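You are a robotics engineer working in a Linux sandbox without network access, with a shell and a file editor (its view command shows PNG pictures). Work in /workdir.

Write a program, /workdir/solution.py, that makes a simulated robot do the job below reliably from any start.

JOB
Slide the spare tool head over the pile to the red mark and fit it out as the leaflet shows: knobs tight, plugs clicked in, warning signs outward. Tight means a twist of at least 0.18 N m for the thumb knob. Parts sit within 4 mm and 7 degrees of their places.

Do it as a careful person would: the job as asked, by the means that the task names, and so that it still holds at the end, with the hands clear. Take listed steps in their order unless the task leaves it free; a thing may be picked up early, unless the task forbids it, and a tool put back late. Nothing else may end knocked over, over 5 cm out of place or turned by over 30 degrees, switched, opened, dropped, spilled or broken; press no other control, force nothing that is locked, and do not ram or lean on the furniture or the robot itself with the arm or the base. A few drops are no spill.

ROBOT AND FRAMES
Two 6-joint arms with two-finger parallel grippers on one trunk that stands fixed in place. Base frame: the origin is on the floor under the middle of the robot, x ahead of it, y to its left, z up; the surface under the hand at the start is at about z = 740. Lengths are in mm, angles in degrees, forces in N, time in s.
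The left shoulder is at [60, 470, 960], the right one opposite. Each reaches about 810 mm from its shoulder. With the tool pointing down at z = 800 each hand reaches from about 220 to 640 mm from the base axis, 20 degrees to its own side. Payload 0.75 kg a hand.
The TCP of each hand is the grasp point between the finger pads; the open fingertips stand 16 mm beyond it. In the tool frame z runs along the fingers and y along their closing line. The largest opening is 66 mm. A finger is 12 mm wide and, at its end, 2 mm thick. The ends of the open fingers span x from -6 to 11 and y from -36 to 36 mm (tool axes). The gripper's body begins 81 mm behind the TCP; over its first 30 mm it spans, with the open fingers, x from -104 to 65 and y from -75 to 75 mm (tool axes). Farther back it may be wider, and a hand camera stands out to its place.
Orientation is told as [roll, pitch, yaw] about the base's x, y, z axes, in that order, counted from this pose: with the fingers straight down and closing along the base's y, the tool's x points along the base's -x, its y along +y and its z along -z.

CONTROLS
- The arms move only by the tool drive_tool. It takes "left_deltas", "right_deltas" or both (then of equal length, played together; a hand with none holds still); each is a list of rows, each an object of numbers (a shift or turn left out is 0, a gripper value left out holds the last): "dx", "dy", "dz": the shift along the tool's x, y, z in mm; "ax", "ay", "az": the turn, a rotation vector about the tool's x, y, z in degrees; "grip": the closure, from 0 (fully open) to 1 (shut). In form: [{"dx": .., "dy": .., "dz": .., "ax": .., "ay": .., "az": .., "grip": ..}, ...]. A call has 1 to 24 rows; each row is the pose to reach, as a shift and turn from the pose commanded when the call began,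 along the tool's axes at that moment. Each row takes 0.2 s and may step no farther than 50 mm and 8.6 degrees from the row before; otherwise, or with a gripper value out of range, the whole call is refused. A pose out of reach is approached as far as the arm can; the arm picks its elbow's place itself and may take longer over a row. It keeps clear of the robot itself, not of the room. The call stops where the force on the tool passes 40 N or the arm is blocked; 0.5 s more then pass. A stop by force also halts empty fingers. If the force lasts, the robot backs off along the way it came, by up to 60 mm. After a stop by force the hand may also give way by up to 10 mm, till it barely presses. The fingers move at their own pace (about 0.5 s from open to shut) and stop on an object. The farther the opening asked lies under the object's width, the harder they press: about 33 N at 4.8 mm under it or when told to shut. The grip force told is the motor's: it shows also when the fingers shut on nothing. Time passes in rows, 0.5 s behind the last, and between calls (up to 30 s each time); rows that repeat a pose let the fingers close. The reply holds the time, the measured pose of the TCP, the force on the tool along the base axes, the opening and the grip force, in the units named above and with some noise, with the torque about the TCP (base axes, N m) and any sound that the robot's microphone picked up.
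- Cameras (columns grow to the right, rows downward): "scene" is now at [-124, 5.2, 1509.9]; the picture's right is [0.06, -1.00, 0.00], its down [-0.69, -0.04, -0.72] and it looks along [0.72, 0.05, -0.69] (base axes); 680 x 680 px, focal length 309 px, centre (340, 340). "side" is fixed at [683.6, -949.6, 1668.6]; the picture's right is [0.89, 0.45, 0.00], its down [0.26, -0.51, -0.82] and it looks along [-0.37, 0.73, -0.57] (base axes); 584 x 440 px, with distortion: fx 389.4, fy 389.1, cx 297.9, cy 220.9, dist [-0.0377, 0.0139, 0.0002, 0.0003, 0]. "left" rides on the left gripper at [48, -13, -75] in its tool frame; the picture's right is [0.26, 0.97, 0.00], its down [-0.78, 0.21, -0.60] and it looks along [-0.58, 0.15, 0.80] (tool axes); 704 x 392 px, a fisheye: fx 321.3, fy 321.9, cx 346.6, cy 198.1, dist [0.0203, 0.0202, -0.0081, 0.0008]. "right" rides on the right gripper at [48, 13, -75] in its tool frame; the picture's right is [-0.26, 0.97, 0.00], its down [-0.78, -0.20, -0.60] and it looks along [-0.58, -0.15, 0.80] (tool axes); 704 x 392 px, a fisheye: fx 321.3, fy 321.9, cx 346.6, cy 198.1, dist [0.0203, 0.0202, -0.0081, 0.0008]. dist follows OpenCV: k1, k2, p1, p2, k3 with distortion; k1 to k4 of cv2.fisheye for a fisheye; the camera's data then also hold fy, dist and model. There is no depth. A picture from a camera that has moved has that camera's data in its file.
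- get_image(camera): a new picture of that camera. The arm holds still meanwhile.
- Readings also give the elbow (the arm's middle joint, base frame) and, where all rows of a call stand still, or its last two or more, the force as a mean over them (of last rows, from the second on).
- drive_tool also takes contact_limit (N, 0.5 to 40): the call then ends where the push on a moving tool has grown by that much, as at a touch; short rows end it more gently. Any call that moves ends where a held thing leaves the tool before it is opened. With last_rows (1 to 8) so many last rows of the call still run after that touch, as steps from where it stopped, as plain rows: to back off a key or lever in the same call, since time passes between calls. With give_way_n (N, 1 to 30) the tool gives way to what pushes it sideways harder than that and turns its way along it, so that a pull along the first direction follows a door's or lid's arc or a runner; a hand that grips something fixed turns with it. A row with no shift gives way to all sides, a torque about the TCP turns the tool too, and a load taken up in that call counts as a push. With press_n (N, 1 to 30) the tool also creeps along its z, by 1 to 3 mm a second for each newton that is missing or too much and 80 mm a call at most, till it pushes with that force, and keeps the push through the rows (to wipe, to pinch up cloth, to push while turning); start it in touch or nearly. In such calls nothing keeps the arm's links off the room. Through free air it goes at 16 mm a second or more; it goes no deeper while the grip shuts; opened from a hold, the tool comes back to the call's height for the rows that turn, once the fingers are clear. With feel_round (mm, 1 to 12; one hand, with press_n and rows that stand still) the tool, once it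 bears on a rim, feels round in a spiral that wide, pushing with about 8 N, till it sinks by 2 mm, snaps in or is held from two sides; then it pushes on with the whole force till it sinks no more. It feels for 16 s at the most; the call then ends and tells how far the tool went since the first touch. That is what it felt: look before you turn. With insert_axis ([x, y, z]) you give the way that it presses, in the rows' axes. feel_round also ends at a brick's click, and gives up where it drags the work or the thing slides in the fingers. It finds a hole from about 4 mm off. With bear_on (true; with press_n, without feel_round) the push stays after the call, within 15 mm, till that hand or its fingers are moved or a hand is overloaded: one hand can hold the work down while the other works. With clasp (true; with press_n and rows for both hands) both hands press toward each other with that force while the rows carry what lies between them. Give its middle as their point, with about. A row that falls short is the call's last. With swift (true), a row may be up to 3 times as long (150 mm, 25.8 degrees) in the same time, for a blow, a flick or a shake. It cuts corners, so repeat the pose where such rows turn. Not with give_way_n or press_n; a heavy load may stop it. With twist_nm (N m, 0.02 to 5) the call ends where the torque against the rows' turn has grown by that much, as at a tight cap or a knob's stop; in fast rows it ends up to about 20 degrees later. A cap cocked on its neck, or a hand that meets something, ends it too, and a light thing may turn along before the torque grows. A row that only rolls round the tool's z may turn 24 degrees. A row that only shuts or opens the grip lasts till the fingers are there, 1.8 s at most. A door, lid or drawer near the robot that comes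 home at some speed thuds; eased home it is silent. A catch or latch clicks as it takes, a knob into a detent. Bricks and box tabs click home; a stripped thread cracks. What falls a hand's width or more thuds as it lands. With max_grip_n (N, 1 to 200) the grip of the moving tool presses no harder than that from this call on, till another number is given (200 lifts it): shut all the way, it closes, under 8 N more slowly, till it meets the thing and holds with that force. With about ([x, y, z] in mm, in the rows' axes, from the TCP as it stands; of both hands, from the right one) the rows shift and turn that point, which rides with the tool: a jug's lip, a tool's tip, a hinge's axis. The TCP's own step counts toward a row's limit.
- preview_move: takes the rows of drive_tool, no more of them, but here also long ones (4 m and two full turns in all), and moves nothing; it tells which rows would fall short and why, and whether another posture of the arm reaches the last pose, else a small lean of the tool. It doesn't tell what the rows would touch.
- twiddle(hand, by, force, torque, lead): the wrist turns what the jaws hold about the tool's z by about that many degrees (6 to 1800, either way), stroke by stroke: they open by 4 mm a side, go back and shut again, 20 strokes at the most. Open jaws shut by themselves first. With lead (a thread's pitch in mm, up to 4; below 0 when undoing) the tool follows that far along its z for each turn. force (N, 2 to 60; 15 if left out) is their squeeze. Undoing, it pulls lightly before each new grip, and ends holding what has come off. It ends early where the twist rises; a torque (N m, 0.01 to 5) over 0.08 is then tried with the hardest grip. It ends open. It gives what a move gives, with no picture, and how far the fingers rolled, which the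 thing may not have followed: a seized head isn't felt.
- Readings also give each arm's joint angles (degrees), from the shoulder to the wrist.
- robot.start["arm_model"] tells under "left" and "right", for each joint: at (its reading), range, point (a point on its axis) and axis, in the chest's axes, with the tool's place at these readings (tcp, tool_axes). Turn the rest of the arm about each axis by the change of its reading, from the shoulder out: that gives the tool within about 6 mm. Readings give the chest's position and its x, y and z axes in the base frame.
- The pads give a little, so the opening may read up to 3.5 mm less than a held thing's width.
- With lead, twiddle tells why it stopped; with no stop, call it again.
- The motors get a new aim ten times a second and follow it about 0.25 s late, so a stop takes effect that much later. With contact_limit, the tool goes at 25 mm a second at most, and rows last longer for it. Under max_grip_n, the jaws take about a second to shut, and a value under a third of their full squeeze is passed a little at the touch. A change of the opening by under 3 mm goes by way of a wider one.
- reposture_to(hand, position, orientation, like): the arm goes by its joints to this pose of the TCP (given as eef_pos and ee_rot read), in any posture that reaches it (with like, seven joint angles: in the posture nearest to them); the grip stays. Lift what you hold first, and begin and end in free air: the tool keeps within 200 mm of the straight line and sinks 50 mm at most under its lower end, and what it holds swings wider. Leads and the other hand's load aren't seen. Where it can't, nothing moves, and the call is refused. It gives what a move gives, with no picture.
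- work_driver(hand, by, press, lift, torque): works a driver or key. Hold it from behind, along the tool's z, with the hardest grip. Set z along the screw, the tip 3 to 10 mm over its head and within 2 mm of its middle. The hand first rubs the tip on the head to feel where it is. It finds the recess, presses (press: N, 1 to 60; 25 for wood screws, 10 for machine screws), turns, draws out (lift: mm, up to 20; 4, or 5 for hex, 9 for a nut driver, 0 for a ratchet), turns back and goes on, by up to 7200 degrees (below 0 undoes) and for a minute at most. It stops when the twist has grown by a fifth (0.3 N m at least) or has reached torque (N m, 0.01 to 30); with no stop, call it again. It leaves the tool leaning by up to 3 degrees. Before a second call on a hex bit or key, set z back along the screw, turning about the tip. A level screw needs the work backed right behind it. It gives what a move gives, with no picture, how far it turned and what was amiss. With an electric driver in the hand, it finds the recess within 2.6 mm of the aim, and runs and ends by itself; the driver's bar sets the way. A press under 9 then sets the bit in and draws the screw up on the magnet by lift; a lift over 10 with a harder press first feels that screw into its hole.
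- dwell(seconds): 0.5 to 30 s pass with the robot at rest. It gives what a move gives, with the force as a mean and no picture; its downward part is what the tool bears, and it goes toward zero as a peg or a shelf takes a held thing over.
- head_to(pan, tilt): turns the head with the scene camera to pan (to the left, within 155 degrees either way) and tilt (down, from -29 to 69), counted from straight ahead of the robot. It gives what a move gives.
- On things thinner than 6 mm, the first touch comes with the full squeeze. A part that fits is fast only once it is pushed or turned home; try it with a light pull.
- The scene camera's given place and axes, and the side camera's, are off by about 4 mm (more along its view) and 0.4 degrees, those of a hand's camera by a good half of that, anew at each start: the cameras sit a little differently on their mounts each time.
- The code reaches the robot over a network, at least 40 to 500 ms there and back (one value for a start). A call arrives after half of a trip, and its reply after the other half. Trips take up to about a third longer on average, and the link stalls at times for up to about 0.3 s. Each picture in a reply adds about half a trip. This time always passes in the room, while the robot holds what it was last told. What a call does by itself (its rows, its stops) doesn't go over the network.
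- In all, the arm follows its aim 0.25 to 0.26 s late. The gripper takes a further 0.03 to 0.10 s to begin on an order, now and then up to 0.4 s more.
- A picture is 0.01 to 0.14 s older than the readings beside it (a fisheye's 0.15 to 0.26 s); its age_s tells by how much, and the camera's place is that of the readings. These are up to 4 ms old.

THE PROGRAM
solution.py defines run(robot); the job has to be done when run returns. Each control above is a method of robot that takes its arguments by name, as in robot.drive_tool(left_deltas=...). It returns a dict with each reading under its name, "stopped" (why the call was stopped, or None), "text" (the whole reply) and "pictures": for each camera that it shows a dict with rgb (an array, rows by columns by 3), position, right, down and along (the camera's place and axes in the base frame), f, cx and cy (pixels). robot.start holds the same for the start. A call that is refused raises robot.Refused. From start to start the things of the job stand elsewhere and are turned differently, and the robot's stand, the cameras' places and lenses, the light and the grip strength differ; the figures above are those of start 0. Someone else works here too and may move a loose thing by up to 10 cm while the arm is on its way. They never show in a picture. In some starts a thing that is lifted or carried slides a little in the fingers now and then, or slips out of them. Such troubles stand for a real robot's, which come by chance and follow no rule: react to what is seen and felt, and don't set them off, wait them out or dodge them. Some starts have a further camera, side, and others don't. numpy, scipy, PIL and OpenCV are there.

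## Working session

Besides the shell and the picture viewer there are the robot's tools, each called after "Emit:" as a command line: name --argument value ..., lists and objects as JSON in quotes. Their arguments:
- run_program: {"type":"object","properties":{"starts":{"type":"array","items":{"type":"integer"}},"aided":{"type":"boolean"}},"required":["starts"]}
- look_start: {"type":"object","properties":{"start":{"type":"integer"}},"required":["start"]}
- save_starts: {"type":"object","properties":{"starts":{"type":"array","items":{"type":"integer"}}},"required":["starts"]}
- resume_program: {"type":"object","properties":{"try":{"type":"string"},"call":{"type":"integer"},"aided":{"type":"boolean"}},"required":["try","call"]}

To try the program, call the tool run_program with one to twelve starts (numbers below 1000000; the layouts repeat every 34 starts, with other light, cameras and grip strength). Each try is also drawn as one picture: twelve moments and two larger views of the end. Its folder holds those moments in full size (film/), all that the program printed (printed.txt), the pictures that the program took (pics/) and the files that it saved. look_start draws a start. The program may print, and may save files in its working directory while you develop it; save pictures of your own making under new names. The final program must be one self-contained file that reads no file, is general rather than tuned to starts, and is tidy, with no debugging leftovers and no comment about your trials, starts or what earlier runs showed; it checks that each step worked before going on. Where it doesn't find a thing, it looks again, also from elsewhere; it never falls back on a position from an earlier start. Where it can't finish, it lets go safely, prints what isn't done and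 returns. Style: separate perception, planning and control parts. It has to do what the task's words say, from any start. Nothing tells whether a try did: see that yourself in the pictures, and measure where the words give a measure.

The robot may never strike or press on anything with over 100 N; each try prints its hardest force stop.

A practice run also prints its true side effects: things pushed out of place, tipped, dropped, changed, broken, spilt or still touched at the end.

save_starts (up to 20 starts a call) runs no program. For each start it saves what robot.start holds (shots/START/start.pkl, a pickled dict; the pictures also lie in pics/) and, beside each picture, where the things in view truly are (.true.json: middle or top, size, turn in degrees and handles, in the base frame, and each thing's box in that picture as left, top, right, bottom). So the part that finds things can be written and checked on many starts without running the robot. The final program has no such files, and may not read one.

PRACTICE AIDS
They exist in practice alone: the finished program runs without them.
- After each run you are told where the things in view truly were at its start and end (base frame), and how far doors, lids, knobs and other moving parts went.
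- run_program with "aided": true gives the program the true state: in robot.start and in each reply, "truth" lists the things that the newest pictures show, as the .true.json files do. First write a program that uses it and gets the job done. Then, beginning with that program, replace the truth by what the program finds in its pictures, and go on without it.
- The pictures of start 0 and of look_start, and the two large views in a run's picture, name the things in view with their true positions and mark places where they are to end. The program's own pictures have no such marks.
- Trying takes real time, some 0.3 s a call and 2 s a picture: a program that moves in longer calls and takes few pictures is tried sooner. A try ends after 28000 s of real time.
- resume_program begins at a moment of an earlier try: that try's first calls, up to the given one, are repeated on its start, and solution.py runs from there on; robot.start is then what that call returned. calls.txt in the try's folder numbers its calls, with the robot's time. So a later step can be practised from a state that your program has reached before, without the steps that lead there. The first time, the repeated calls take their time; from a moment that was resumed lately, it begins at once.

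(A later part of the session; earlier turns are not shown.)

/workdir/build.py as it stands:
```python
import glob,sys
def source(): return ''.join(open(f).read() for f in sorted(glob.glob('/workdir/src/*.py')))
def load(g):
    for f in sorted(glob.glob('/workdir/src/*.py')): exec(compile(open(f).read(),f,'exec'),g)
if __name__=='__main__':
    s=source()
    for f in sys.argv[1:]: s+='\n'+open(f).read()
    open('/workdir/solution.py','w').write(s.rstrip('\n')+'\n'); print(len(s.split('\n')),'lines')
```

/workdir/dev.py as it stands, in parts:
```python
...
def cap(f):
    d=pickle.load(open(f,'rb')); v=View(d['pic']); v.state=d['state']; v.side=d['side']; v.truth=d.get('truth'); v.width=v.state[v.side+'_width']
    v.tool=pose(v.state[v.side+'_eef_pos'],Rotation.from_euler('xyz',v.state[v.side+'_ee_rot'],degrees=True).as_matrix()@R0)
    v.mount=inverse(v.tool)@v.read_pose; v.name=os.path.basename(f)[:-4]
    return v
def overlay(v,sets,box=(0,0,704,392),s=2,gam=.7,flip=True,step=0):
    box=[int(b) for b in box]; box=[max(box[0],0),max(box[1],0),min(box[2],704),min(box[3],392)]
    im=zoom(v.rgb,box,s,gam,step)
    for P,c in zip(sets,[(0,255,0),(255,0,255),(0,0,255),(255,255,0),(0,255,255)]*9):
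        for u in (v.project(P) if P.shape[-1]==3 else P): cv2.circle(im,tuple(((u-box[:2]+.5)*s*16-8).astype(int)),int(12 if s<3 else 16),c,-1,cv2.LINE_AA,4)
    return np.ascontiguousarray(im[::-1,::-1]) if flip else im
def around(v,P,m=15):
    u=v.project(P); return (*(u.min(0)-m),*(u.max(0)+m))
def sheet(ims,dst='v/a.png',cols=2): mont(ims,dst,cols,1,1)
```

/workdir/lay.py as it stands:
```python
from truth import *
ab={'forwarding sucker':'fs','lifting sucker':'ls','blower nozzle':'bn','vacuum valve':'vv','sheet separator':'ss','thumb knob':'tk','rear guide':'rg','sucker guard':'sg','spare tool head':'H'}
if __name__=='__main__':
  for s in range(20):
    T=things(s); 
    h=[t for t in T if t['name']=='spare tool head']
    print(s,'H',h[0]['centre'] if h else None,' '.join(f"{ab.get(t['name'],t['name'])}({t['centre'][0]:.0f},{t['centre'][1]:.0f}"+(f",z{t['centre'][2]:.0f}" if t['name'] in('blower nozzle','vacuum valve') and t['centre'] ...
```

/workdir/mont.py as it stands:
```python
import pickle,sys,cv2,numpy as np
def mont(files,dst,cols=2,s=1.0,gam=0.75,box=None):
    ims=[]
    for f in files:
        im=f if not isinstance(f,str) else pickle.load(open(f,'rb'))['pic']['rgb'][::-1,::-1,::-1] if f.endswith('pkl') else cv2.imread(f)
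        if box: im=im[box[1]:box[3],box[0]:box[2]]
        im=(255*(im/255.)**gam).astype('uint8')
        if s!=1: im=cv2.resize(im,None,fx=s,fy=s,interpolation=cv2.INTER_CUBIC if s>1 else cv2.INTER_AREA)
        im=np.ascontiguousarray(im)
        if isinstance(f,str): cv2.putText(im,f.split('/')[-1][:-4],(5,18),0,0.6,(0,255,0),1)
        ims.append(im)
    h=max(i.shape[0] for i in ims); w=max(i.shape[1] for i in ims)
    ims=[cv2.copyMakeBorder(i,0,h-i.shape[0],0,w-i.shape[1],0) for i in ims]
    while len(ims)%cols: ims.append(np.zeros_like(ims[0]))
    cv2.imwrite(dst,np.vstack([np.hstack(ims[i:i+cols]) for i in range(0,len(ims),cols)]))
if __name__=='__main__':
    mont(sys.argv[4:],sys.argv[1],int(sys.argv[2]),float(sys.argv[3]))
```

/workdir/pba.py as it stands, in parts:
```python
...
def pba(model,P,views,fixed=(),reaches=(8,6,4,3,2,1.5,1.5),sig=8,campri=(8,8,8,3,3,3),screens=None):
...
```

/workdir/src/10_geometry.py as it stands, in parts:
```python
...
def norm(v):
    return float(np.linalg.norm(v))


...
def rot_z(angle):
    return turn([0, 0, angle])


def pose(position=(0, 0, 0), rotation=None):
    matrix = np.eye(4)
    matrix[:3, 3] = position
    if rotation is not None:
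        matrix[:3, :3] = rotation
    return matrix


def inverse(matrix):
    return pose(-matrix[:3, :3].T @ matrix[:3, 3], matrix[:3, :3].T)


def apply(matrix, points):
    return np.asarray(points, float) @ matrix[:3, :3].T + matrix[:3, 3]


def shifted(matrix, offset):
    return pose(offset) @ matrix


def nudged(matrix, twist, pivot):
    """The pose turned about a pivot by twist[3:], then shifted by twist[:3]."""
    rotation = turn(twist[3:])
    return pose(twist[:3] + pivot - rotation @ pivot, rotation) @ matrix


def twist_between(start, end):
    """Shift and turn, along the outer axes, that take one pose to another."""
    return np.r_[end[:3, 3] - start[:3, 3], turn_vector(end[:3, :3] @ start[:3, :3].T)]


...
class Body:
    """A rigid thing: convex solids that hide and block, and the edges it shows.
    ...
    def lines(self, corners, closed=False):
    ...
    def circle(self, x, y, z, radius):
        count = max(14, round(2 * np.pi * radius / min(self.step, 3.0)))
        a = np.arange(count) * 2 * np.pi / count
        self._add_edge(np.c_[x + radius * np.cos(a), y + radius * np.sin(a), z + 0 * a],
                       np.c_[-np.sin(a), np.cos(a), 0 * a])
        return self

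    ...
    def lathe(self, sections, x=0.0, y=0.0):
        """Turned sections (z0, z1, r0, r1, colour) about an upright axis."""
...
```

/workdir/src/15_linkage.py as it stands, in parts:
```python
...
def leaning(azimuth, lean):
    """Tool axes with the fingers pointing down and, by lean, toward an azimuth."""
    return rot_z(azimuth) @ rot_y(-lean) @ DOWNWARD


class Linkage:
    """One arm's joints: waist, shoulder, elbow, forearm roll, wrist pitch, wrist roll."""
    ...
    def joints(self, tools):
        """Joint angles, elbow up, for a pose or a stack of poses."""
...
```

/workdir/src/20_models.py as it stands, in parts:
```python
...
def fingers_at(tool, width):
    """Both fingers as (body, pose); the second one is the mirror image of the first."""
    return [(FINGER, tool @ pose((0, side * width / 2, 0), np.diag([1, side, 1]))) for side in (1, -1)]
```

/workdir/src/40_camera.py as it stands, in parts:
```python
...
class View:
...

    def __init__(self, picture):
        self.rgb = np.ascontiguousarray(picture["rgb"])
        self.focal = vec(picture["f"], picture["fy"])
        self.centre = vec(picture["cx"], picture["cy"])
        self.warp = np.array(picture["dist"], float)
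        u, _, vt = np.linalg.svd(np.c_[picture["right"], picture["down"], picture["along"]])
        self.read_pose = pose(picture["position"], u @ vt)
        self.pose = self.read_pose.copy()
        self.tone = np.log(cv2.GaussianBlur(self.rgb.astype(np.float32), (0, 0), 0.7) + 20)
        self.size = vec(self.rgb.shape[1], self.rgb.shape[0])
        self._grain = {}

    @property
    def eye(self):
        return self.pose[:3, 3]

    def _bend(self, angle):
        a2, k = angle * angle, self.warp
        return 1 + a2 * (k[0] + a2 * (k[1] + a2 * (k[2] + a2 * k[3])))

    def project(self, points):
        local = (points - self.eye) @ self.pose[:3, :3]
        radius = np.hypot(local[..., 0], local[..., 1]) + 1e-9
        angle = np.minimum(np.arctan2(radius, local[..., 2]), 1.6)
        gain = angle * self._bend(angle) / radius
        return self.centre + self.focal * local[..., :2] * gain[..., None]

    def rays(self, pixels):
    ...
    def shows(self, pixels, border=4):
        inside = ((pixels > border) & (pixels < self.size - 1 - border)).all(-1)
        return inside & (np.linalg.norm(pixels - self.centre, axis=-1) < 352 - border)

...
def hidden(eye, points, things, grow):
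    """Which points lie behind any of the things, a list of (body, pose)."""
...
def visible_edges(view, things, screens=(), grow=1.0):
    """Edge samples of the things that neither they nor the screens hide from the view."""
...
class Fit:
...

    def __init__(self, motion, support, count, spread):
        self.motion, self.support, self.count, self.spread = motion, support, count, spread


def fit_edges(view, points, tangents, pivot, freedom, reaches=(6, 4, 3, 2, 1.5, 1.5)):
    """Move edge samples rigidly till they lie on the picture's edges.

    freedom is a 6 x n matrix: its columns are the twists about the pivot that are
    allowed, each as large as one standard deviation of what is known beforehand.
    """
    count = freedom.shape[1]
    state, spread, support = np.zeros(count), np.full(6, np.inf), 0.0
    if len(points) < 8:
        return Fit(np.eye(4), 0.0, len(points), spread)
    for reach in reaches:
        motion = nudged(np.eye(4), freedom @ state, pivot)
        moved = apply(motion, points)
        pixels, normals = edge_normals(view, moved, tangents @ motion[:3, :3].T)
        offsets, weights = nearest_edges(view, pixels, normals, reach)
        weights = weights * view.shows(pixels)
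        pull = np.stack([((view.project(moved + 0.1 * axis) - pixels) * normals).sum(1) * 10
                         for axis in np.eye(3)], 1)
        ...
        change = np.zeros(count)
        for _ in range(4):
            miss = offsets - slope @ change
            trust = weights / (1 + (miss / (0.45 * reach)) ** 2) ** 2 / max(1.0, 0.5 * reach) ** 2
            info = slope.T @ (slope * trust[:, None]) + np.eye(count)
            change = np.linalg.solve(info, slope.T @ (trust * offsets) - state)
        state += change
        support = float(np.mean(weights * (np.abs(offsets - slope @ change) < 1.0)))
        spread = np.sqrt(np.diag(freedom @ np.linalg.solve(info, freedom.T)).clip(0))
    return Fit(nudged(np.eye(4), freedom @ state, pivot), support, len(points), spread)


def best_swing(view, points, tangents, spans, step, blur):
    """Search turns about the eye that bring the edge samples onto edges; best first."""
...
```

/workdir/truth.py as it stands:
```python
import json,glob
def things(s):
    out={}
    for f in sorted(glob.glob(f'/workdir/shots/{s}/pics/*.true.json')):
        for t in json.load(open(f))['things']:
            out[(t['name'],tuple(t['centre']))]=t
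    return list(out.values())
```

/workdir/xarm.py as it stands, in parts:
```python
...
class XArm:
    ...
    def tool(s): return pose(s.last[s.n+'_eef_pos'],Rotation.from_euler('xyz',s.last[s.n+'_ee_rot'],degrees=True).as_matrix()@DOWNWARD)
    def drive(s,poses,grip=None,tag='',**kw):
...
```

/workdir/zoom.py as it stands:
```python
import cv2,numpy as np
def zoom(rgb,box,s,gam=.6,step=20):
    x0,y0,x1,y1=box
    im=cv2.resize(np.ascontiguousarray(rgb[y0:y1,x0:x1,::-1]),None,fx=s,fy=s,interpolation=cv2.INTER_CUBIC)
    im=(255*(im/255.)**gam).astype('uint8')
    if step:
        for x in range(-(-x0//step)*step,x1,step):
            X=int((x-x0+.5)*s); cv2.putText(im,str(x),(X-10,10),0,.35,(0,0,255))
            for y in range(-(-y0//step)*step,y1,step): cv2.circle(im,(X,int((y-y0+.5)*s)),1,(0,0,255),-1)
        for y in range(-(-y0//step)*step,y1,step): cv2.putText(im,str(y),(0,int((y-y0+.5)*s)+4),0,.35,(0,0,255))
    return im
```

View /workdir/v/a.png

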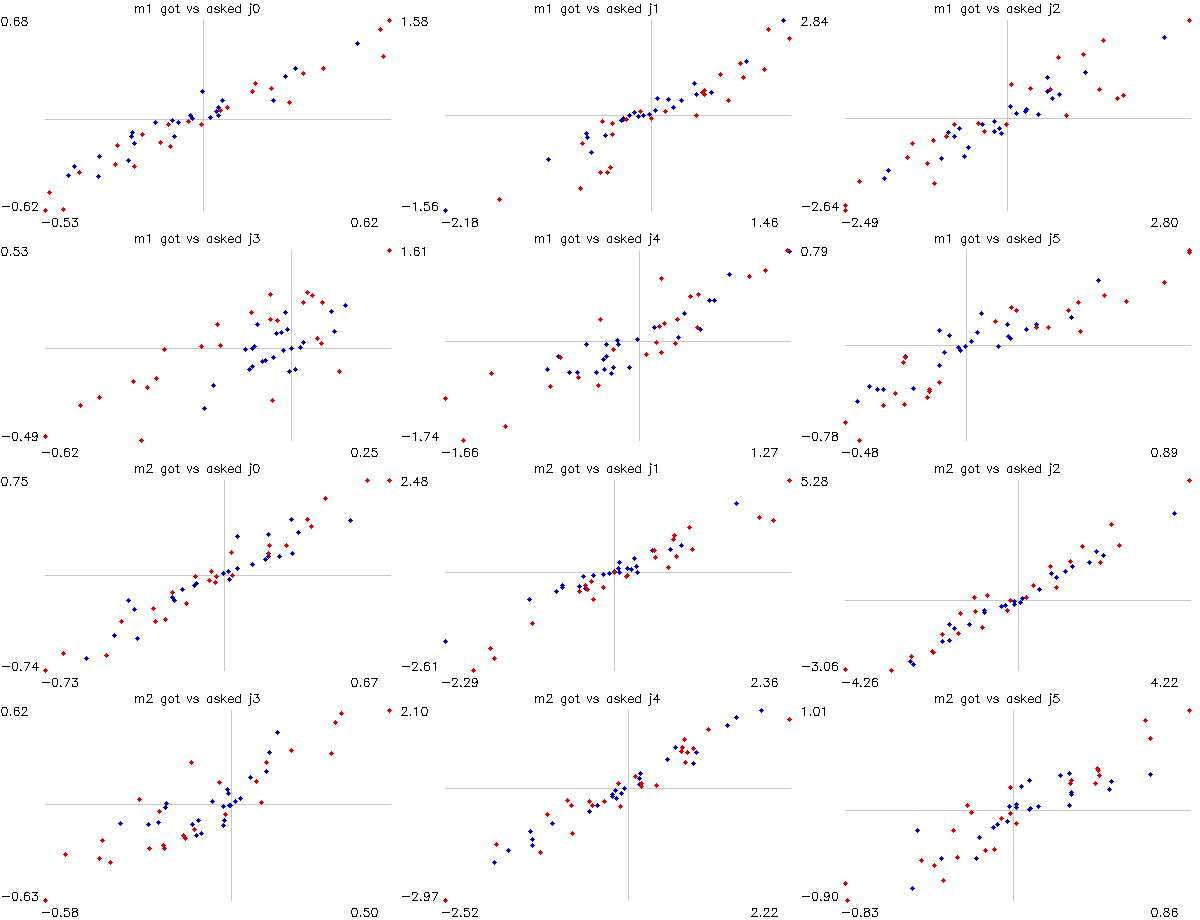

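```bash
cd /workdir; cat > solution.py <<'E'
import sys; sys.path.insert(0,'/workdir')
from xarm import *
def run(robot):
    a=XArm(robot,'left'); L=a.L; R=[]
    def anchor(T):
        a.last=robot.reposture_to(hand='left',position=T[:3,3].tolist(),orientation=Rotation.from_matrix(T[:3,:3]@DOWNWARD).as_euler('xyz',degrees=True).tolist(),like=a.last['left_joint angles']); a.cmd=T
    home=pose(L.shoulder*(1,1,0)+rot_z(-45)@vec(520,0,950),leaning(-45,5)); q=L.joints(home)
    anchor(home)
    def rep(tag,seqs,n=8):
        E=[]
        for i in range(n):
            for s in seqs: a.drive(s)
            E.append(np.r_[twist_between(home,a.tool),L.joints(a.tool)-q])
        E=np.array(E)[1:]; print(tag,'mean',E.mean(0)[:6],'sd',E.std(0))
    J=lambda *d:L.tool(q+np.array(d,float))
    rep('zero',[[home]])
    rep('tiny',[[shifted(home,(.002,0,0))],[home]])
    rep('j5 .5',[[J(0,0,0,0,0,.5)],[home]])
    rep('j5 4',[[J(0,0,0,0,0,4)],[home]])
    rep('j0 1',[[J(1,0,0,0,0,0)],[home]])
    rep('z20',[[shifted(home,(0,0,20))],[home]])
    rep('z30 1call',[[shifted(home,(0,0,30))]*3+[home]])
    rep('z30 slow',[[shifted(home,(0,0,30))]*3+[shifted(home,(0,0,z)) for z in range(27,-1,-3)]])
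    rep('z30 hold',[[shifted(home,(0,0,30))]*3+[home]*10])
    rep('zero10',[[home]*10])
    for k in range(6):
        anchor(shifted(home,(0,0,0))); print(twist_between(home,a.tool),a.last['time_s'])
    rep('zero',[[home]],3)
    rep('tiny',[[shifted(home,(.002,0,0))],[home]],3)
E
```

```text
(no output)
```

Emit:
run_program --starts '[2]' --aided true

```text
start 2: the program ran to its end; ended at 188 s after 136 calls; force stops 0; side effects: none; picture: runs/009_start2/film.png
truly, at the start (base frame, mm): lifting sucker middle [466.0, 233.0, 777.0], turned -45.0 degrees; forwarding sucker middle [615.0, 179.0, 777.0], turned 0.0 degrees; sheet separator middle [328.0, -16.0, 774.0], turned -74.0 degrees; rear guide middle [495.0, -290.0, 777.0], turned -90.0 degrees; lifting sucker middle [350.0, 179.0, 777.0], turned 117.0 degrees; forwarding sucker middle [638.0, 244.0, 777.0], turned 125.0 degrees; sheet separator middle [296.0, -174.0, 774.0], turned -49.0 degrees; rear guide middle [495.0, -380.0, 777.0], turned -90.0 degrees; sucker guard middle [565.0, -335.0, 764.0], turned -90.0 degrees; blower nozzle middle [639.0, 370.0, 763.0], turned -74.0 degrees; thumb knob middle [727.0, -327.0, 754.0], turned 114.0 degrees; blower nozzle middle [346.0, 505.0, 763.0], turned -15.0 degrees; thumb knob middle [352.0, -73.0, 754.0], turned -165.0 degrees; vacuum valve middle [306.0, 332.0, 761.0], turned -96.0 degrees; spare tool head middle [489.0, 21.0, 836.0], slid to 0.0 (shut 0.0, open 40.0)
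truly, at the end (base frame, mm): lifting sucker middle [466.0, 233.0, 777.0], turned -45.0 degrees; forwarding sucker middle [615.0, 179.0, 777.0], turned 0.0 degrees; sheet separator middle [328.0, -16.0, 774.0], turned -74.0 degrees; rear guide middle [495.0, -290.0, 777.0], turned -90.0 degrees; lifting sucker middle [350.0, 179.0, 777.0], turned 117.0 degrees; forwarding sucker middle [638.0, 244.0, 777.0], turned 125.0 degrees; sheet separator middle [296.0, -174.0, 774.0], turned -49.0 degrees; rear guide middle [495.0, -380.0, 777.0], turned -90.0 degrees; sucker guard middle [565.0, -335.0, 764.0], turned -90.0 degrees; blower nozzle middle [639.0, 370.0, 763.0], turned -74.0 degrees; thumb knob middle [727.0, -327.0, 754.0], turned 114.0 degrees; blower nozzle middle [346.0, 505.0, 763.0], turned -15.0 degrees; thumb knob middle [352.0, -73.0, 754.0], turned -165.0 degrees; vacuum valve middle [306.0, 332.0, 761.0], turned -96.0 degrees; spare tool head middle [489.0, 21.0, 836.0], slid to 0.0 (shut 0.0, open 40.0); leaflet middle [785.0, -49.0, 873.0], turned -100.0 degrees
truly, parts that move: spare tool head slides from 0 (shut) to 40 (open) mm: 0 at the start, 0 to 0 on the way, 0 at the end
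zero mean [-1.4   2.95 -6.66  0.76  0.76  0.1 ] sd [0.13 0.33 0.09 0.05 0.05 0.   0.02 0.03 0.05 0.   0.05 0.02]
tiny mean [-1.01  1.71 -6.8   0.65  0.65 -0.  ] sd [0.03 0.26 0.27 0.02 0.02 0.   0.02 0.04 0.04 0.   0.06 0.02]
j5 .5 mean [-0.68  1.44 -8.11  0.8   0.64 -0.16] sd [0.29 0.16 0.18 0.1  0.09 0.03 0.02 0.05 0.08 0.14 0.06 0.01]
j5 4 mean [-0.42  1.3  -8.79  0.84  0.67 -0.29] sd [0.4  0.27 0.2  0.09 0.11 0.08 0.02 0.04 0.04 0.09 0.13 0.09]
j0 1 mean [ -0.18   3.   -11.07   1.01   0.91   0.28] sd [1.05 0.5  1.21 0.18 0.17 0.04 0.1  0.04 0.22 0.09 0.19 0.1 ]
z20 mean [-0.15  1.68 -7.93  0.94  0.8   0.01] sd [0.69 0.61 1.68 0.13 0.13 0.   0.02 0.04 0.34 0.   0.19 0.02]
z30 1call mean [-2.1   1.91 -9.19  1.11  0.97  0.01] sd [0.6  0.49 1.33 0.05 0.05 0.   0.08 0.06 0.2  0.   0.22 0.08]
z30 slow mean [-0.51  0.87 -7.04  0.74  0.6   0.08] sd [0.32 0.8  1.26 0.06 0.06 0.05 0.08 0.04 0.26 0.01 0.17 0.12]
z30 hold mean [ 0.53  2.17 -8.1   0.83  0.69  0.08] sd [0.78 1.35 3.12 0.21 0.21 0.04 0.05 0.04 0.6  0.   0.3  0.04]
zero10 mean [ -0.14   3.5  -10.9    1.06   0.92   0.11] sd [0.07 0.12 0.26 0.   0.   0.   0.   0.02 0.08 0.   0.06 0.  ]
[ -0.6    3.2  -11.2    1.06   0.92   0.01] 174.6
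[ -0.7    2.9  -11.2    1.06   0.92   0.01] 175.6
[ -0.7    2.8  -11.2    1.06   0.92   0.01] 176.5
[ -0.7    2.7  -11.1    1.06   0.92   0.01] 177.4
[ -0.7    2.6  -11.     1.06   0.92   0.01] 178.3
[ -0.6    2.5  -10.9    1.06   0.92   0.01] 179.2
zero mean [ -0.6    2.15 -10.4    0.99   0.85   0.01] sd [0.   0.05 0.   0.   0.   0.   0.   0.01 0.01 0.   0.01 0.  ]
tiny mean [ -0.5    1.75 -10.2    0.99   0.85   0.01] sd [0.   0.05 0.   0.   0.   0.   0.   0.01 0.01 0.   0.01 0.  ]
```

```bash
cd /workdir; python - <<'E'
s=open('src/40_camera.py').read()
s=s.replace('''    def __init__(self, motion, support, count, spread):
        self.motion, self.support, self.count, self.spread = motion, support, count, spread
''','''    def __init__(self, motion, support, count, covariance):
        self.motion, self.support, self.count = motion, support, count
        self.covariance = covariance
        self.spread = np.sqrt(np.diag(covariance).clip(0))
''')
s=s.replace("state, spread, support = np.zeros(count), np.full(6, np.inf), 0.0","state, covariance, support = np.zeros(count), freedom @ freedom.T, 0.0")
s=s.replace("len(points), spread)","len(points), covariance)").replace("spread = np.sqrt(np.diag(freedom @ np.linalg.solve(info, freedom.T)).clip(0))","covariance = freedom @ np.linalg.solve(info, freedom.T)")
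open('src/40_camera.py','w').write(s)
E
cat > src/42_calibration.py <<'E'


# =============================================================================
# Perception: where the hands truly are
# =============================================================================

class Calibration:
    """Turns an arm's readings into true poses in the fixture's frame.

    It learns six joint offsets, the pose of the arm's stand and that of the camera's
    mount from every picture in which the fixture is seen.
    """

    DOUBT = np.r_[1, 0.6, 0.6, 3, 1.5, 2.5, 40, 40, 4, 0.5, 0.5, 4, 3, 3, 4, 0.3, 0.3, 0.3]
    SCATTER = vec(0.35, 0.35, 0.35, 0.07, 0.07, 0.07)       # what the model leaves over

    def __init__(self, linkage, mount):
        self.linkage = linkage
        self.read_mount = mount             # the camera in the tool's frame, as read
        self.seen_mount = mount             # the same, as the fingers show it
        self.start_from(np.eye(4))

    def start_from(self, base):
        """Begin anew, with a guess at the robot's base in the fixture's frame."""
        self.base, self.sightings = base, []
        self.covariance = np.diag(self.DOUBT ** 2)
        self._adopt(np.zeros(18))

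    def _adopt(self, errors):
        self.errors = errors
        self.stand = nudged(self.base, errors[6:12], apply(self.base, self.linkage.shoulder))
        self.mount = nudged(self.read_mount, errors[12:], self.read_mount[:3, 3])

    @property
    def shoulder(self):
        return apply(self.stand, self.linkage.shoulder)

    def camera(self, joints):
        return self.stand @ self.linkage.tool(joints + self.errors[:6]) @ self.mount

    def tool(self, joints):
        return self.camera(joints) @ inverse(self.seen_mount)

    def flange(self, tools):
        """The poses that the linkage has to take for these true poses of the tool."""
        return inverse(self.stand) @ tools @ self.seen_mount @ inverse(self.mount)

    def joints(self, tools):
        return self.linkage.joints(self.flange(tools)) - self.errors[:6]

    def jacobian(self, joints, point):
        """Twist about a point that rides with the tool, per degree of each joint."""
        true = joints + self.errors[:6]
        lever = point - apply(self.stand, self.linkage.tool(true)[:3, 3])
        shift, spin = (self.stand[:3, :3] @ half for half in np.split(self.linkage.jacobian(true), 2))
        return np.r_[shift + np.radians(np.cross(spin.T, lever)).T, spin]

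    def _slope(self, joints):
        camera = self.camera(joints)
        by_stand = np.eye(6)
        by_stand[:3, 3:] = np.radians(np.cross(np.eye(3), camera[:3, 3] - self.shoulder)).T
        by_mount = np.kron(np.eye(2), (camera @ inverse(self.mount))[:3, :3])
        return np.c_[self.jacobian(joints, camera[:3, 3]), by_stand, by_mount]

    def doubt(self, joints):
        """Covariance of the camera's pose at these readings."""
        slope = self._slope(joints)
        return slope @ self.covariance @ slope.T + np.diag(self.SCATTER ** 2)

    def learn(self, joints, camera, covariance):
        """Take in one sighting, and fit all of them anew; those that misfit count less."""
        weight = np.linalg.inv(covariance + np.diag(self.SCATTER ** 2))
        self.sightings = self.sightings[:12] + self.sightings[12:][-24:] + [(joints, camera, weight)]
        for step in range(4 if len(self.sightings) < 8 else 2):
            info = np.diag(self.DOUBT ** -2.0)
            pull = -info @ self.errors
            for joints, camera, weight in self.sightings:
                slope, miss = self._slope(joints), twist_between(self.camera(joints), camera)
                if step:
                    weight = weight / (1 + miss @ weight @ miss / 30)
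                info += slope.T @ weight @ slope
                pull += slope.T @ weight @ miss
            self.covariance = np.linalg.inv(info)
            self._adopt(self.errors + self.covariance @ pull)


def fit_camera(view, things, screens, doubt):
    """Correct the view's pose by the edges of things whose places are known."""
    slack = np.sqrt(np.diag(doubt))
    swing = norm(slack[3:]) + norm(slack[:3]) / 4
    freedom = np.linalg.cholesky(4 * doubt)
    start, tried = view.pose, []

    def edges():
        return visible_edges(view, things, list(screens) + view.fingers(), 2.0)

    points, tangents = edges()
    swings = [np.eye(4)]
    if swing > 1.0 and len(points) > 40:
        span = min(3 * swing, 9.0)
        swings = best_swing(view, points[::2], tangents[::2], (span, span, span), 0.6, 2.0)
    for first in swings:
        view.pose = inverse(first) @ start
        for reaches in ((8, 6, 4), (3, 2, 1.5, 1.5)) if swing > 1.0 else ((4, 3, 2, 1.5, 1.5),):
            fit = fit_edges(view, *edges(), view.eye, freedom, reaches)
            view.pose = inverse(fit.motion) @ view.pose
        tried.append((fit, view.pose))
    fit, found = max(tried, key=lambda pair: pair[0].support)
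    good = fit.support > 0.45 and fit.count > 60
    view.pose = found if good else start
    return fit if good else None


def fit_mount(view):
    """The camera's pose in the tool's frame, by the edges of the open fingers."""
    tool = view.tool
    for reaches in ((14, 10, 8, 6), (4, 3, 2, 1.5, 1.5)):
        points, tangents = visible_edges(view, fingers_at(tool, view.width))
        fit = fit_edges(view, points, tangents, view.eye, np.diag([3, 3, 3, 0.3, 0.3, 0.3]), reaches)
        tool = fit.motion @ tool
    return inverse(tool) @ view.pose, fit.support
E
python - <<'E'
s=open('/workdir/src/40_camera.py').read()
s=s.replace('''    def __init__(self, picture):
''','''    def __init__(self, picture, width=0.0):
        self.width = width              # the hand's opening
        self.mount = np.eye(4)          # the camera in the tool's frame
''').replace('''    def _bend(self''','''    @property
    def tool(self):
        return self.pose @ inverse(self.mount)

    def fingers(self):
        return fingers_at(self.tool, self.width)

    def _bend(self''')
open('/workdir/src/40_camera.py','w').write(s)
s=open('/workdir/dev.py').read()
s=s.replace("v.tool=pose(","v.rtool=pose(").replace("inverse(v.tool)@v.read_pose","inverse(v.rtool)@v.read_pose")
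open('/workdir/dev.py','w').write(s)
E
cat > t3.py <<'E'
from dev import *
import io
def calibrate(run,side,org,files=None,verbose=False,slid=0):
    fs=files or sorted(glob.glob(f'runs/{run}/cap/*.pkl'),key=os.path.getmtime); V=[v for v in map(cap,fs) if v.side==side]
    L=Linkage((60,470 if side=='left' else -470,960)); M=V[0].mount; C=Calibration(L,M); C.start_from(pose(-np.array(org,float)))
    C.covariance[6,6]=C.covariance[7,7]=25;C.covariance[11,11]=.3
    th=[(HEAD,pose((0,-slid,0))),(FRAME,np.eye(4)),(RACKS,np.eye(4))]
    ms=[]
    for v in V[:12]:
        v.mount=M; m,s=fit_mount(v); ms.append(np.r_[twist_between(M,m),s])
    ms=np.array(ms); C.seen_mount=nudged(M,np.median(ms,0)[:6],M[:3,3])
    if verbose: print(run,side,'mount',np.median(ms,0),ms.std(0))
    for v in V:
        v.joints=L.joints(v.read_pose@inverse(M)); v.mount=C.seen_mount; v.pose=p0=C.camera(v.joints); D=C.doubt(v.joints); t=time.time()
        f=fit_camera(v,th,[],D); v.fit=f
        if f: C.learn(v.joints,v.pose,f.covariance)
        if verbose>1: print(v.name,np.sqrt(np.diag(D)),twist_between(p0,v.pose),f and (round(f.support,2),f.count),round(time.time()-t,2))
    for v in V:
        if not v.fit or v.fit.spread[:3].max()>1: v.pose=C.camera(v.joints)
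    if verbose: print(C.errors, 'tool vs flange',twist_between(np.eye(4),C.mount@inverse(C.seen_mount)))
    return C,V
if __name__=='__main__':
    ims=[]
    for st in(9,2,17):
        for side in('left','right'):
            C,V=calibrate(f'007_start{st}',side,(490,20,740),verbose=2 if (st,side)==(9,'right') else 1)
            ims.append(overlay(V[10],[visible_edges(V[10],V[10].fingers())[0]],s=1.15))
    sheet(ims)
E
python t3.py
```

```text
007_start9 left mount [-0.28  1.89  0.08 -0.13  0.06 -0.12  0.72] [0.09 0.22 0.22 0.07 0.03 0.07 0.04]
[-0.07 -0.08  0.09  3.82 -1.82 -1.67 -5.22 -2.5  -0.22  0.37 -0.   -1.04  0.79  1.82  0.55  0.07  0.16 -0.04] tool vs flange [ 1.19 -0.38  0.59  0.2   0.1   0.08]
007_start9 right mount [ 0.38 -0.3  -5.5   0.17 -0.06  0.02  0.7 ] [0.04 0.03 0.05 0.02 0.03 0.02 0.03]
rstart [9.33 9.74 8.21 2.63 2.4  2.77] [ 0.09 -2.92  0.34 -3.29 -1.24  5.59] (0.81, 575) 0.56
rsv0 [12.99  4.49  2.96  0.61  0.55  0.16] [0. 0. 0. 0. 0. 0.] None 0.01
rsv1 [6.02 4.09 1.74 0.48 0.38 0.15] [-7.27 -4.35  2.73 -0.37 -0.24 -0.16] (0.76, 258) 0.18
rsv2 [2.39 2.14 0.77 0.21 0.2  0.1 ] [-0.58 -1.95 -0.02  0.13 -0.05  0.03] (0.74, 685) 0.16
rsv3 [1.11 0.93 0.76 0.14 0.16 0.09] [ 0.57  0.95  0.14 -0.13  0.   -0.06] (0.68, 1029) 0.04
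rsv4 [0.83 0.75 0.79 0.1  0.12 0.1 ] [-1.32 -0.74 -0.58  0.04 -0.07 -0.04] (0.69, 587) 0.03
rsv5 [0.58 0.69 0.63 0.11 0.1  0.08] [-0.49 -1.18  0.41  0.03 -0.24 -0.04] (0.74, 164) 0.03
rsv6 [0.79 0.89 0.94 0.16 0.12 0.08] [0. 0. 0. 0. 0. 0.] None 0.0
rh0 [0.91 1.13 0.49 0.17 0.17 0.1 ] [ 0.47  0.84  0.3  -0.07 -0.01 -0.03] (0.72, 769) 0.04
rh1 [0.69 0.51 0.55 0.1  0.11 0.09] [-0.35  0.48 -0.32 -0.05 -0.01  0.  ] (0.75, 948) 0.04
rh2 [0.6  0.56 0.42 0.09 0.11 0.11] [-0.5  -0.05 -0.89  0.02 -0.05 -0.03] (0.66, 1019) 0.04
rh3 [0.44 0.41 0.42 0.08 0.08 0.08] [-0.05 -0.44 -0.29  0.05 -0.03 -0.  ] (0.72, 662) 0.04
rh4 [0.45 0.46 0.42 0.08 0.08 0.08] [-0.24 -0.05 -0.23 -0.03 -0.04 -0.04] (0.67, 798) 0.04
rh5 [0.44 0.4  0.41 0.08 0.08 0.08] [-0.16  0.28 -0.19 -0.03  0.06  0.01] (0.71, 839) 0.04
rh6 [0.5  0.47 0.41 0.09 0.09 0.1 ] [-0.37  0.22 -0.12 -0.06 -0.01  0.08] (0.77, 876) 0.04
rh7 [0.47 0.49 0.39 0.09 0.09 0.08] [-0.48  0.22  0.02 -0.06 -0.09 -0.02] (0.77, 823) 0.04
rh8 [0.4  0.41 0.39 0.08 0.08 0.08] [-0.14  0.36  0.01 -0.05 -0.    0.04] (0.77, 939) 0.05
rh9 [0.44 0.45 0.4  0.08 0.09 0.09] [ 0.16  0.25 -0.04 -0.07 -0.02  0.04] (0.76, 782) 0.05
rh10 [0.38 0.38 0.37 0.08 0.08 0.07] [ 0.06 -0.04  0.33 -0.01  0.02 -0.01] (0.75, 889) 0.05
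rh11 [0.38 0.4  0.37 0.08 0.08 0.07] [0.03 0.06 0.15 0.01 0.07 0.02] (0.72, 952) 0.05
rh12 [0.42 0.41 0.38 0.08 0.08 0.08] [ 0.03 -0.19 -0.34  0.03 -0.04  0.  ] (0.69, 781) 0.05
rh13 [0.39 0.39 0.38 0.07 0.08 0.07] [ 0.19 -0.03 -0.04  0.01  0.08 -0.  ] (0.72, 1045) 0.05
rh14 [0.39 0.4  0.38 0.07 0.08 0.08] [ 0.34 -0.33  0.08  0.04  0.08  0.  ] (0.71, 1020) 0.05
rh15 [0.41 0.39 0.38 0.08 0.08 0.08] [-0.02  0.05 -0.12  0.01 -0.01  0.01] (0.68, 1029) 0.05
rg11_0 [0.51 0.41 0.48 0.1  0.09 0.08] [ 0.21 -0.41 -0.59  0.07  0.06 -0.05] (0.54, 269) 0.04
[ 0.05  0.52  0.39 -2.62  0.38 -4.52  3.37 -0.    0.37 -0.38 -0.59  0.83  0.33  0.56 -6.11  0.09 -0.1  -0.07] tool vs flange [-0.12  1.05 -0.63 -0.08 -0.04 -0.08]
007_start2 left mount [-2.94  0.13  3.95  0.04  0.02  0.49  0.61] [0.14 0.24 0.29 0.07 0.08 0.11 0.03]
[ 0.04 -0.08 -0.37 -2.15 -1.13  1.05 -7.3   2.7   0.08 -0.03  0.3   0.65 -1.72 -3.08 -2.07  0.01  0.07  0.04] tool vs flange [ 1.38 -2.83 -5.98 -0.03  0.05 -0.45]
007_start2 right mount [-0.44  2.4   3.08  0.07 -0.14  0.42  0.69] [0.05 0.12 0.11 0.05 0.04 0.05 0.02]
[-0.07  0.06 -0.4   4.07 -0.49  1.62 -2.91 -3.57 -0.45  0.13  0.07 -1.13  0.36  1.54  3.67  0.   -0.04  0.01] tool vs flange [ 0.83 -0.44  0.69 -0.06  0.1  -0.41]
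007_start17 left mount [ 0.69 -0.46 -1.24 -0.34 -0.2  -0.08  0.71] [0.07 0.11 0.12 0.04 0.04 0.05 0.03]
[-0.03 -0.26 -0.53  2.02  0.8  -0.2  -0.68 -0.65 -1.99  0.33  0.44 -0.53  0.3  -0.57 -1.04 -0.16 -0.2   0.  ] tool vs flange [-0.43 -0.41  0.24  0.18 -0.01  0.09]
007_start17 right mount [-2.23  0.52  6.3   0.14  0.01  0.07  0.48] [2.41 0.74 5.32 0.07 0.06 0.16 0.13]
[ 0.05  0.37 -0.03 -2.67 -0.23 -1.45  1.06  1.23 -0.52 -0.33 -0.23  0.87  3.4  -1.17 -5.13  0.09  0.05 -0.  ] tool vs flange [  5.66  -1.56 -11.38  -0.05   0.05  -0.07]
```

View /workdir/v/a.png

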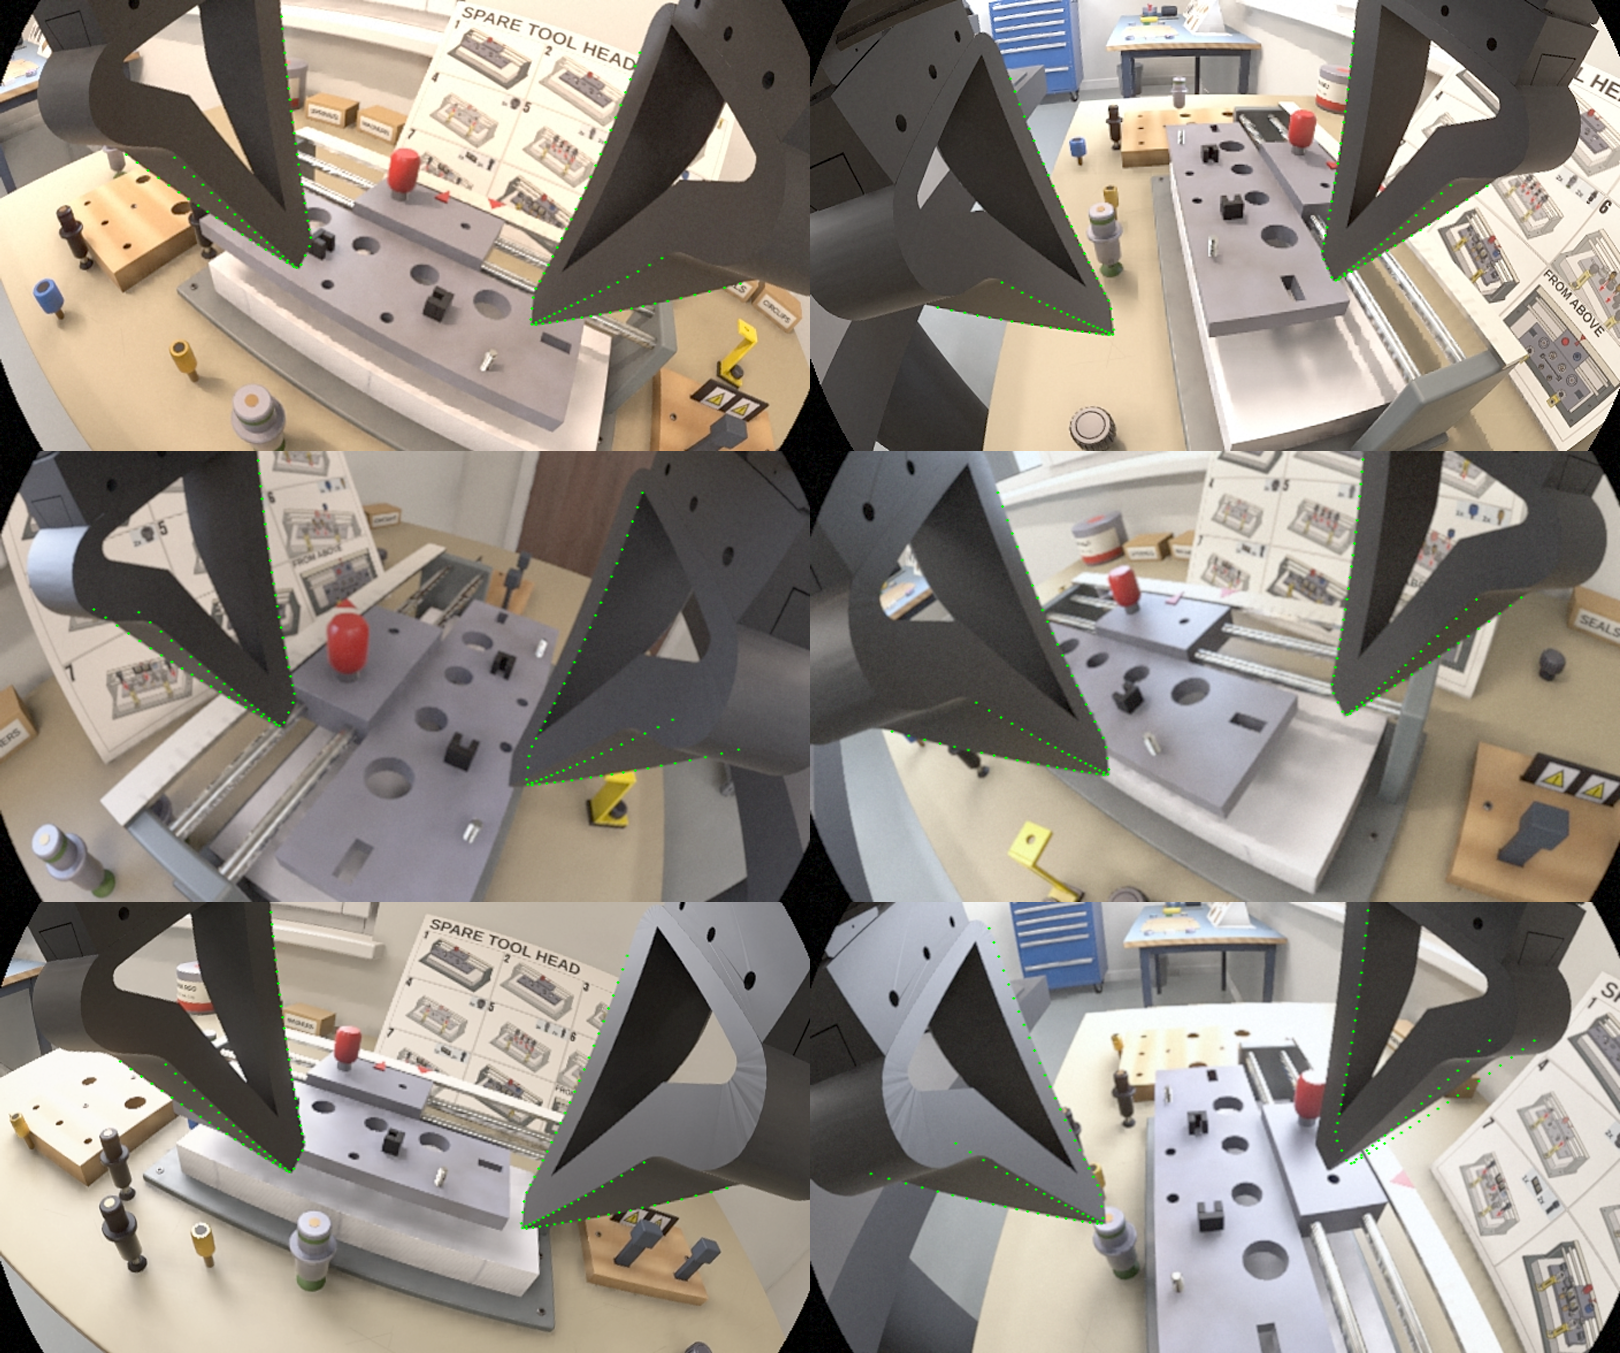

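```bash
cd /workdir; cat > mkviews.py <<'E'
from t3 import *
import t3
def fit_seen(C,V):
    ms=[]
    for v in V[-10:]:
        v.mount=C.mount; m,s=fit_mount(v); ms.append(np.r_[twist_between(C.mount,m),s])
    ms=np.array(ms); C.seen_mount=nudged(C.mount,np.median(ms,0)[:6],C.mount[:3,3]); print(np.median(ms,0),ms.std(0))
    for v in V: v.mount=C.seen_mount
out={}
for run,org in(('007_start2',(490,20,740)),('007_start9',(490,20,740)),('007_start17',(490,20,740)),('004_start6',(440,20,740))):
    for side in('left','right'):
        fs=sorted(glob.glob(f'runs/{run}/cap/*.pkl'),key=os.path.getmtime)
        if '004' in run: fs=sorted(fs,key=lambda f:f.split('/')[-1][0]!='h')
        C,V=calibrate(run,side,org,fs); fit_seen(C,V)
        for v in V: out[f'runs/{run}/cap/{v.name}.pkl']=(v.pose,v.mount,org,int(run.split('start')[1]))
pickle.dump(out,open('views.pkl','wb'))
E
sed -i 's/for reaches in ((14, 10, 8, 6), (4, 3, 2, 1.5, 1.5)):/for reaches in ((7, 6, 5), (4, 3, 2, 1.5, 1.5)):/; s/np.diag(\[3, 3, 3, 0.3, 0.3, 0.3\]), reaches/np.diag([1, 1, 1, 0.2, 0.2, 0.2]), reaches/' src/42_calibration.py; python mkviews.py
cat > partfit.py <<'E'
from pba import *
from truth import things
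from lay import ab
D=pickle.load(open('views.pkl','rb'))
def load(f):
    v=cap(f); v.pose,v.mount,v.org,v.st=D[f]; return v
def sucker(g):
    return Body(2.).lathe([(0,g.z1,g.r0,g.r1,''),(g.z1,g.z2,g.r1,g.r1,''),(g.z2,g.z3,g.r2,g.r3,''),(g.z3,g.z4,g.r3,g.r3,''),(g.z4,g.z5,g.r4,g.r4,''),(g.z5,g.z6,g.r5,g.r5,''),(g.z6,g.z7,g.r5,g.r5,''),(g.z7,g.z8,g.r5,g.r5,'')]).circle(0,0,g.z8,g.rd)
def plug(g): return Body(1.5).lathe([(0,g.z1,g.r0,g.r0,''),(g.z1,g.z2,g.r1,g.r1,'')]).circle(0,0,g.z2+.5,g.rd)
def knob(g): return Body(1.5).lathe([(0,g.z1,g.r0,g.r0,''),(g.z1,g.z2,g.r1,g.r1,''),(g.z2,g.z3,g.r2,g.r2,'')]).circle(0,0,g.z4,g.rd)
def sep(g):
    b=Body(2.5).box((g.w0,g.f1),(-g.fy,g.fy),(g.f0,g.ft),'').box((g.w0,g.w1),(-g.wy,g.wy),(g.t1,g.f0),'').box((g.t0,g.w1),(-g.ty,g.ty),(g.p1,g.t1),'').box((g.p0,g.w1+g.pe),(-g.py,g.py),(0,g.p1),'')
    return b.circle(g.hx,0,g.ft,g.hr).lathe([(g.k0,g.k1,g.kr,g.kr,'')],g.kx,0).lines([(g.w0-.05,y*g.sy,z) for y,z in((1,g.s0),(1,g.s1),(-1,g.s1),(-1,g.s0))],True)
K=dict(fs=(sucker,dict(r0=10,z1=7,r1=4.5,z2=12,r2=6,z3=17,r3=12,z4=44,r4=17,z5=49,r5=11,z6=62,z7=67,z8=73.5,rd=4)),
 ls=(sucker,dict(r0=8,z1=7,r1=3.5,z2=12,r2=5,z3=17,r3=9,z4=44,r4=14,z5=49,r5=9,z6=62,z7=67,z8=73.5,rd=4)),
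 bn=(plug,dict(r0=3,z1=22,r1=8,z2=45.5,rd=4.5)),vv=(plug,dict(r0=3,z1=20,r1=12,z2=41.5,rd=7)),
 tk=(knob,dict(r0=10,z1=4,r1=8,z2=15,r2=15,z3=27,z4=28,rd=10)),
 ss=(sep,dict(w0=-3,w1=0,f1=29,fy=13,f0=66,ft=69,wy=12,t1=7,t0=-28,ty=12,p1=4,p0=-29,pe=1,py=13,hx=14,hr=4,k0=9,k1=17,kr=9,kx=-15,sy=2,s0=22,s1=56)))
def views_of(kind,far=270):
    V=[];I={}
    for f,(P,M,org,st) in D.items():
        for i,t in enumerate(things(st)):
            if ab.get(t['name'])!=kind or t.get('tilt'): continue
            c=np.array(t['centre'])-org
            if norm(c-P[:3,3])>far: continue
            v=load(f)
            if not v.shows(v.project(c),25) or hidden(v.eye,c[None],v.fingers()+FIX,6)[0]: continue
            v.key=f'{st}_{i}'; I[v.key]=(c[0],c[1],t['foot_top_z'][0]-740,t['yaw']); v.c=c; V.append(v)
    return sorted(V,key=lambda v:norm(v.c-v.eye)),I
FIX=[(b,np.eye(4)) for b in(HEAD,FRAME,RACKS)]
if __name__=='__main__':
    ims=[];out={}
    for kind in sys.argv[1:]:
        make,P=K[kind]; V,I=views_of(kind,330 if kind=='vv' else 270); V=V[:30]; P=dict(P); shape=list(P)
        for k in {v.key for v in V}: P.update({'x'+k:I[k][0],'y'+k:I[k][1],**({'a'+k:I[k][3]+float(os.environ.get('Y',90))} if kind=='ss' else {})})
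        def model(P,k): return [(make(type('o',(),P)),pose((P['x'+k],P['y'+k],I[k][2]),rot_z(P.get('a'+k,0))))]
        import io,contextlib
        with contextlib.redirect_stdout(io.StringIO()): Q=pba(model,P,V,reaches=(4,4,3,3,2,2,1.5,1.5),sig=1.5,campri=(.4,.4,.4,.05,.05,.05),screens=lambda v:FIX,fixed=('w1',))
        print(kind,len(V),{k:round(float(Q[k]),1) for k in shape},'shift',np.array([Q[k]-P[k] for k in P if k not in shape]).round(1))
        for v in V[:4]: ims.append(cv2.resize(overlay(v,[v.pts],around(v,v.pts,8),5),None,fx=1,fy=1))
    ims=[cv2.resize(i,None,fx=380/max(i.shape),fy=380/max(i.shape),interpolation=cv2.INTER_AREA) for i in ims]
    sheet(ims,cols=4)
E
python partfit.py fs ls bn vv tk ss
```

```text
[ 0.66 -0.73 -1.17 -0.07 -0.03 -0.33  0.67] [0.11 0.08 0.08 0.03 0.05 0.08 0.03]
[-0.67  0.69 -0.65 -0.01 -0.13  0.34  0.67] [0.09 0.15 0.14 0.03 0.02 0.12 0.03]
[-1.09  0.16 -0.44 -0.15 -0.06 -0.05  0.68] [0.02 0.04 0.06 0.02 0.02 0.02 0.03]
[ 0.08 -0.89  0.67  0.08  0.02  0.07  0.7 ] [0.03 0.03 0.05 0.02 0.01 0.01 0.02]
[ 0.39  0.15 -0.11 -0.16 -0.   -0.08  0.72] [0.03 0.06 0.08 0.02 0.03 0.02 0.02]
[-0.78  0.05  0.83  0.04 -0.1   0.15  0.67] [0.04 0.08 0.1  0.03 0.03 0.03 0.04]
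[ 0.4   0.69 -1.12 -0.23 -0.03 -0.23  0.72] [0.06 0.07 0.13 0.05 0.02 0.02 0.03]
[-0.59 -0.36  0.09  0.08  0.02  0.1   0.68] [0.09 0.1  0.18 0.04 0.03 0.03 0.04]
fs 15 {'r0': 10.1, 'z1': 6.9, 'r1': 4.4, 'z2': 10.9, 'r2': 7.2, 'z3': 16.3, 'r3': 12.4, 'z4': 44.0, 'r4': 17.2, 'z5': 49.0, 'r5': 11.4, 'z6': 62.5, 'z7': 67.0, 'z8': 72.3, 'rd': 4.0} shift [ 0.2  0.7  0.4  0.2  0.8 -0.1  0.4  0.4  0.9  1.4]
ls 19 {'r0': 8.8, 'z1': 7.5, 'r1': 3.6, 'z2': 12.4, 'r2': 4.6, 'z3': 17.0, 'r3': 8.8, 'z4': 45.5, 'r4': 13.5, 'z5': 51.0, 'r5': 8.1, 'z6': 62.0, 'z7': 67.0, 'z8': 73.6, 'rd': 4.2} shift [ 0.3  0.1  0.1  0.3  0.2  0.6 -0.4 -1.   1.9  0.7  0.5 -0.3]
bn 17 {'r0': 3.5, 'z1': 22.4, 'r1': 7.8, 'z2': 45.0, 'rd': 4.6} shift [ 0.1 -0.8 -0.2 -0.   0.6 -0.3 -0.3  0.4]
vv 7 {'r0': 3.6, 'z1': 20.0, 'r1': 11.7, 'z2': 42.0, 'rd': 6.9} shift [0.  0.1]
tk 13 {'r0': 9.6, 'z1': 4.0, 'r1': 7.2, 'z2': 15.0, 'r2': 14.7, 'z3': 27.0, 'z4': 28.8, 'rd': 10.3} shift [ 0.4 -0.1 -0.  -0.5  0.1 -0.2  1.1 -0.1]
ss 16 {'w0': -0.0, 'w1': 0.0, 'f1': 27.5, 'fy': 12.0, 'f0': 66.0, 'ft': 68.4, 'wy': 11.8, 't1': 7.1, 't0': -30.6, 'ty': 11.5, 'p1': 2.4, 'p0': -29.8, 'pe': 1.0, 'py': 12.9, 'hx': 16.2, 'hr': 3.6, 'k0': 8.5, 'k1': 16.4, 'kr': 9.2, 'kx': -17.8, 'sy': 2.6, 's0': 21.6, 's1': 55.6} shift [-0.3  0.5 -0.4  1.2  0.4  1.7  0.7 -0.6  6.3 -0.8 -0.8  0.5]
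```

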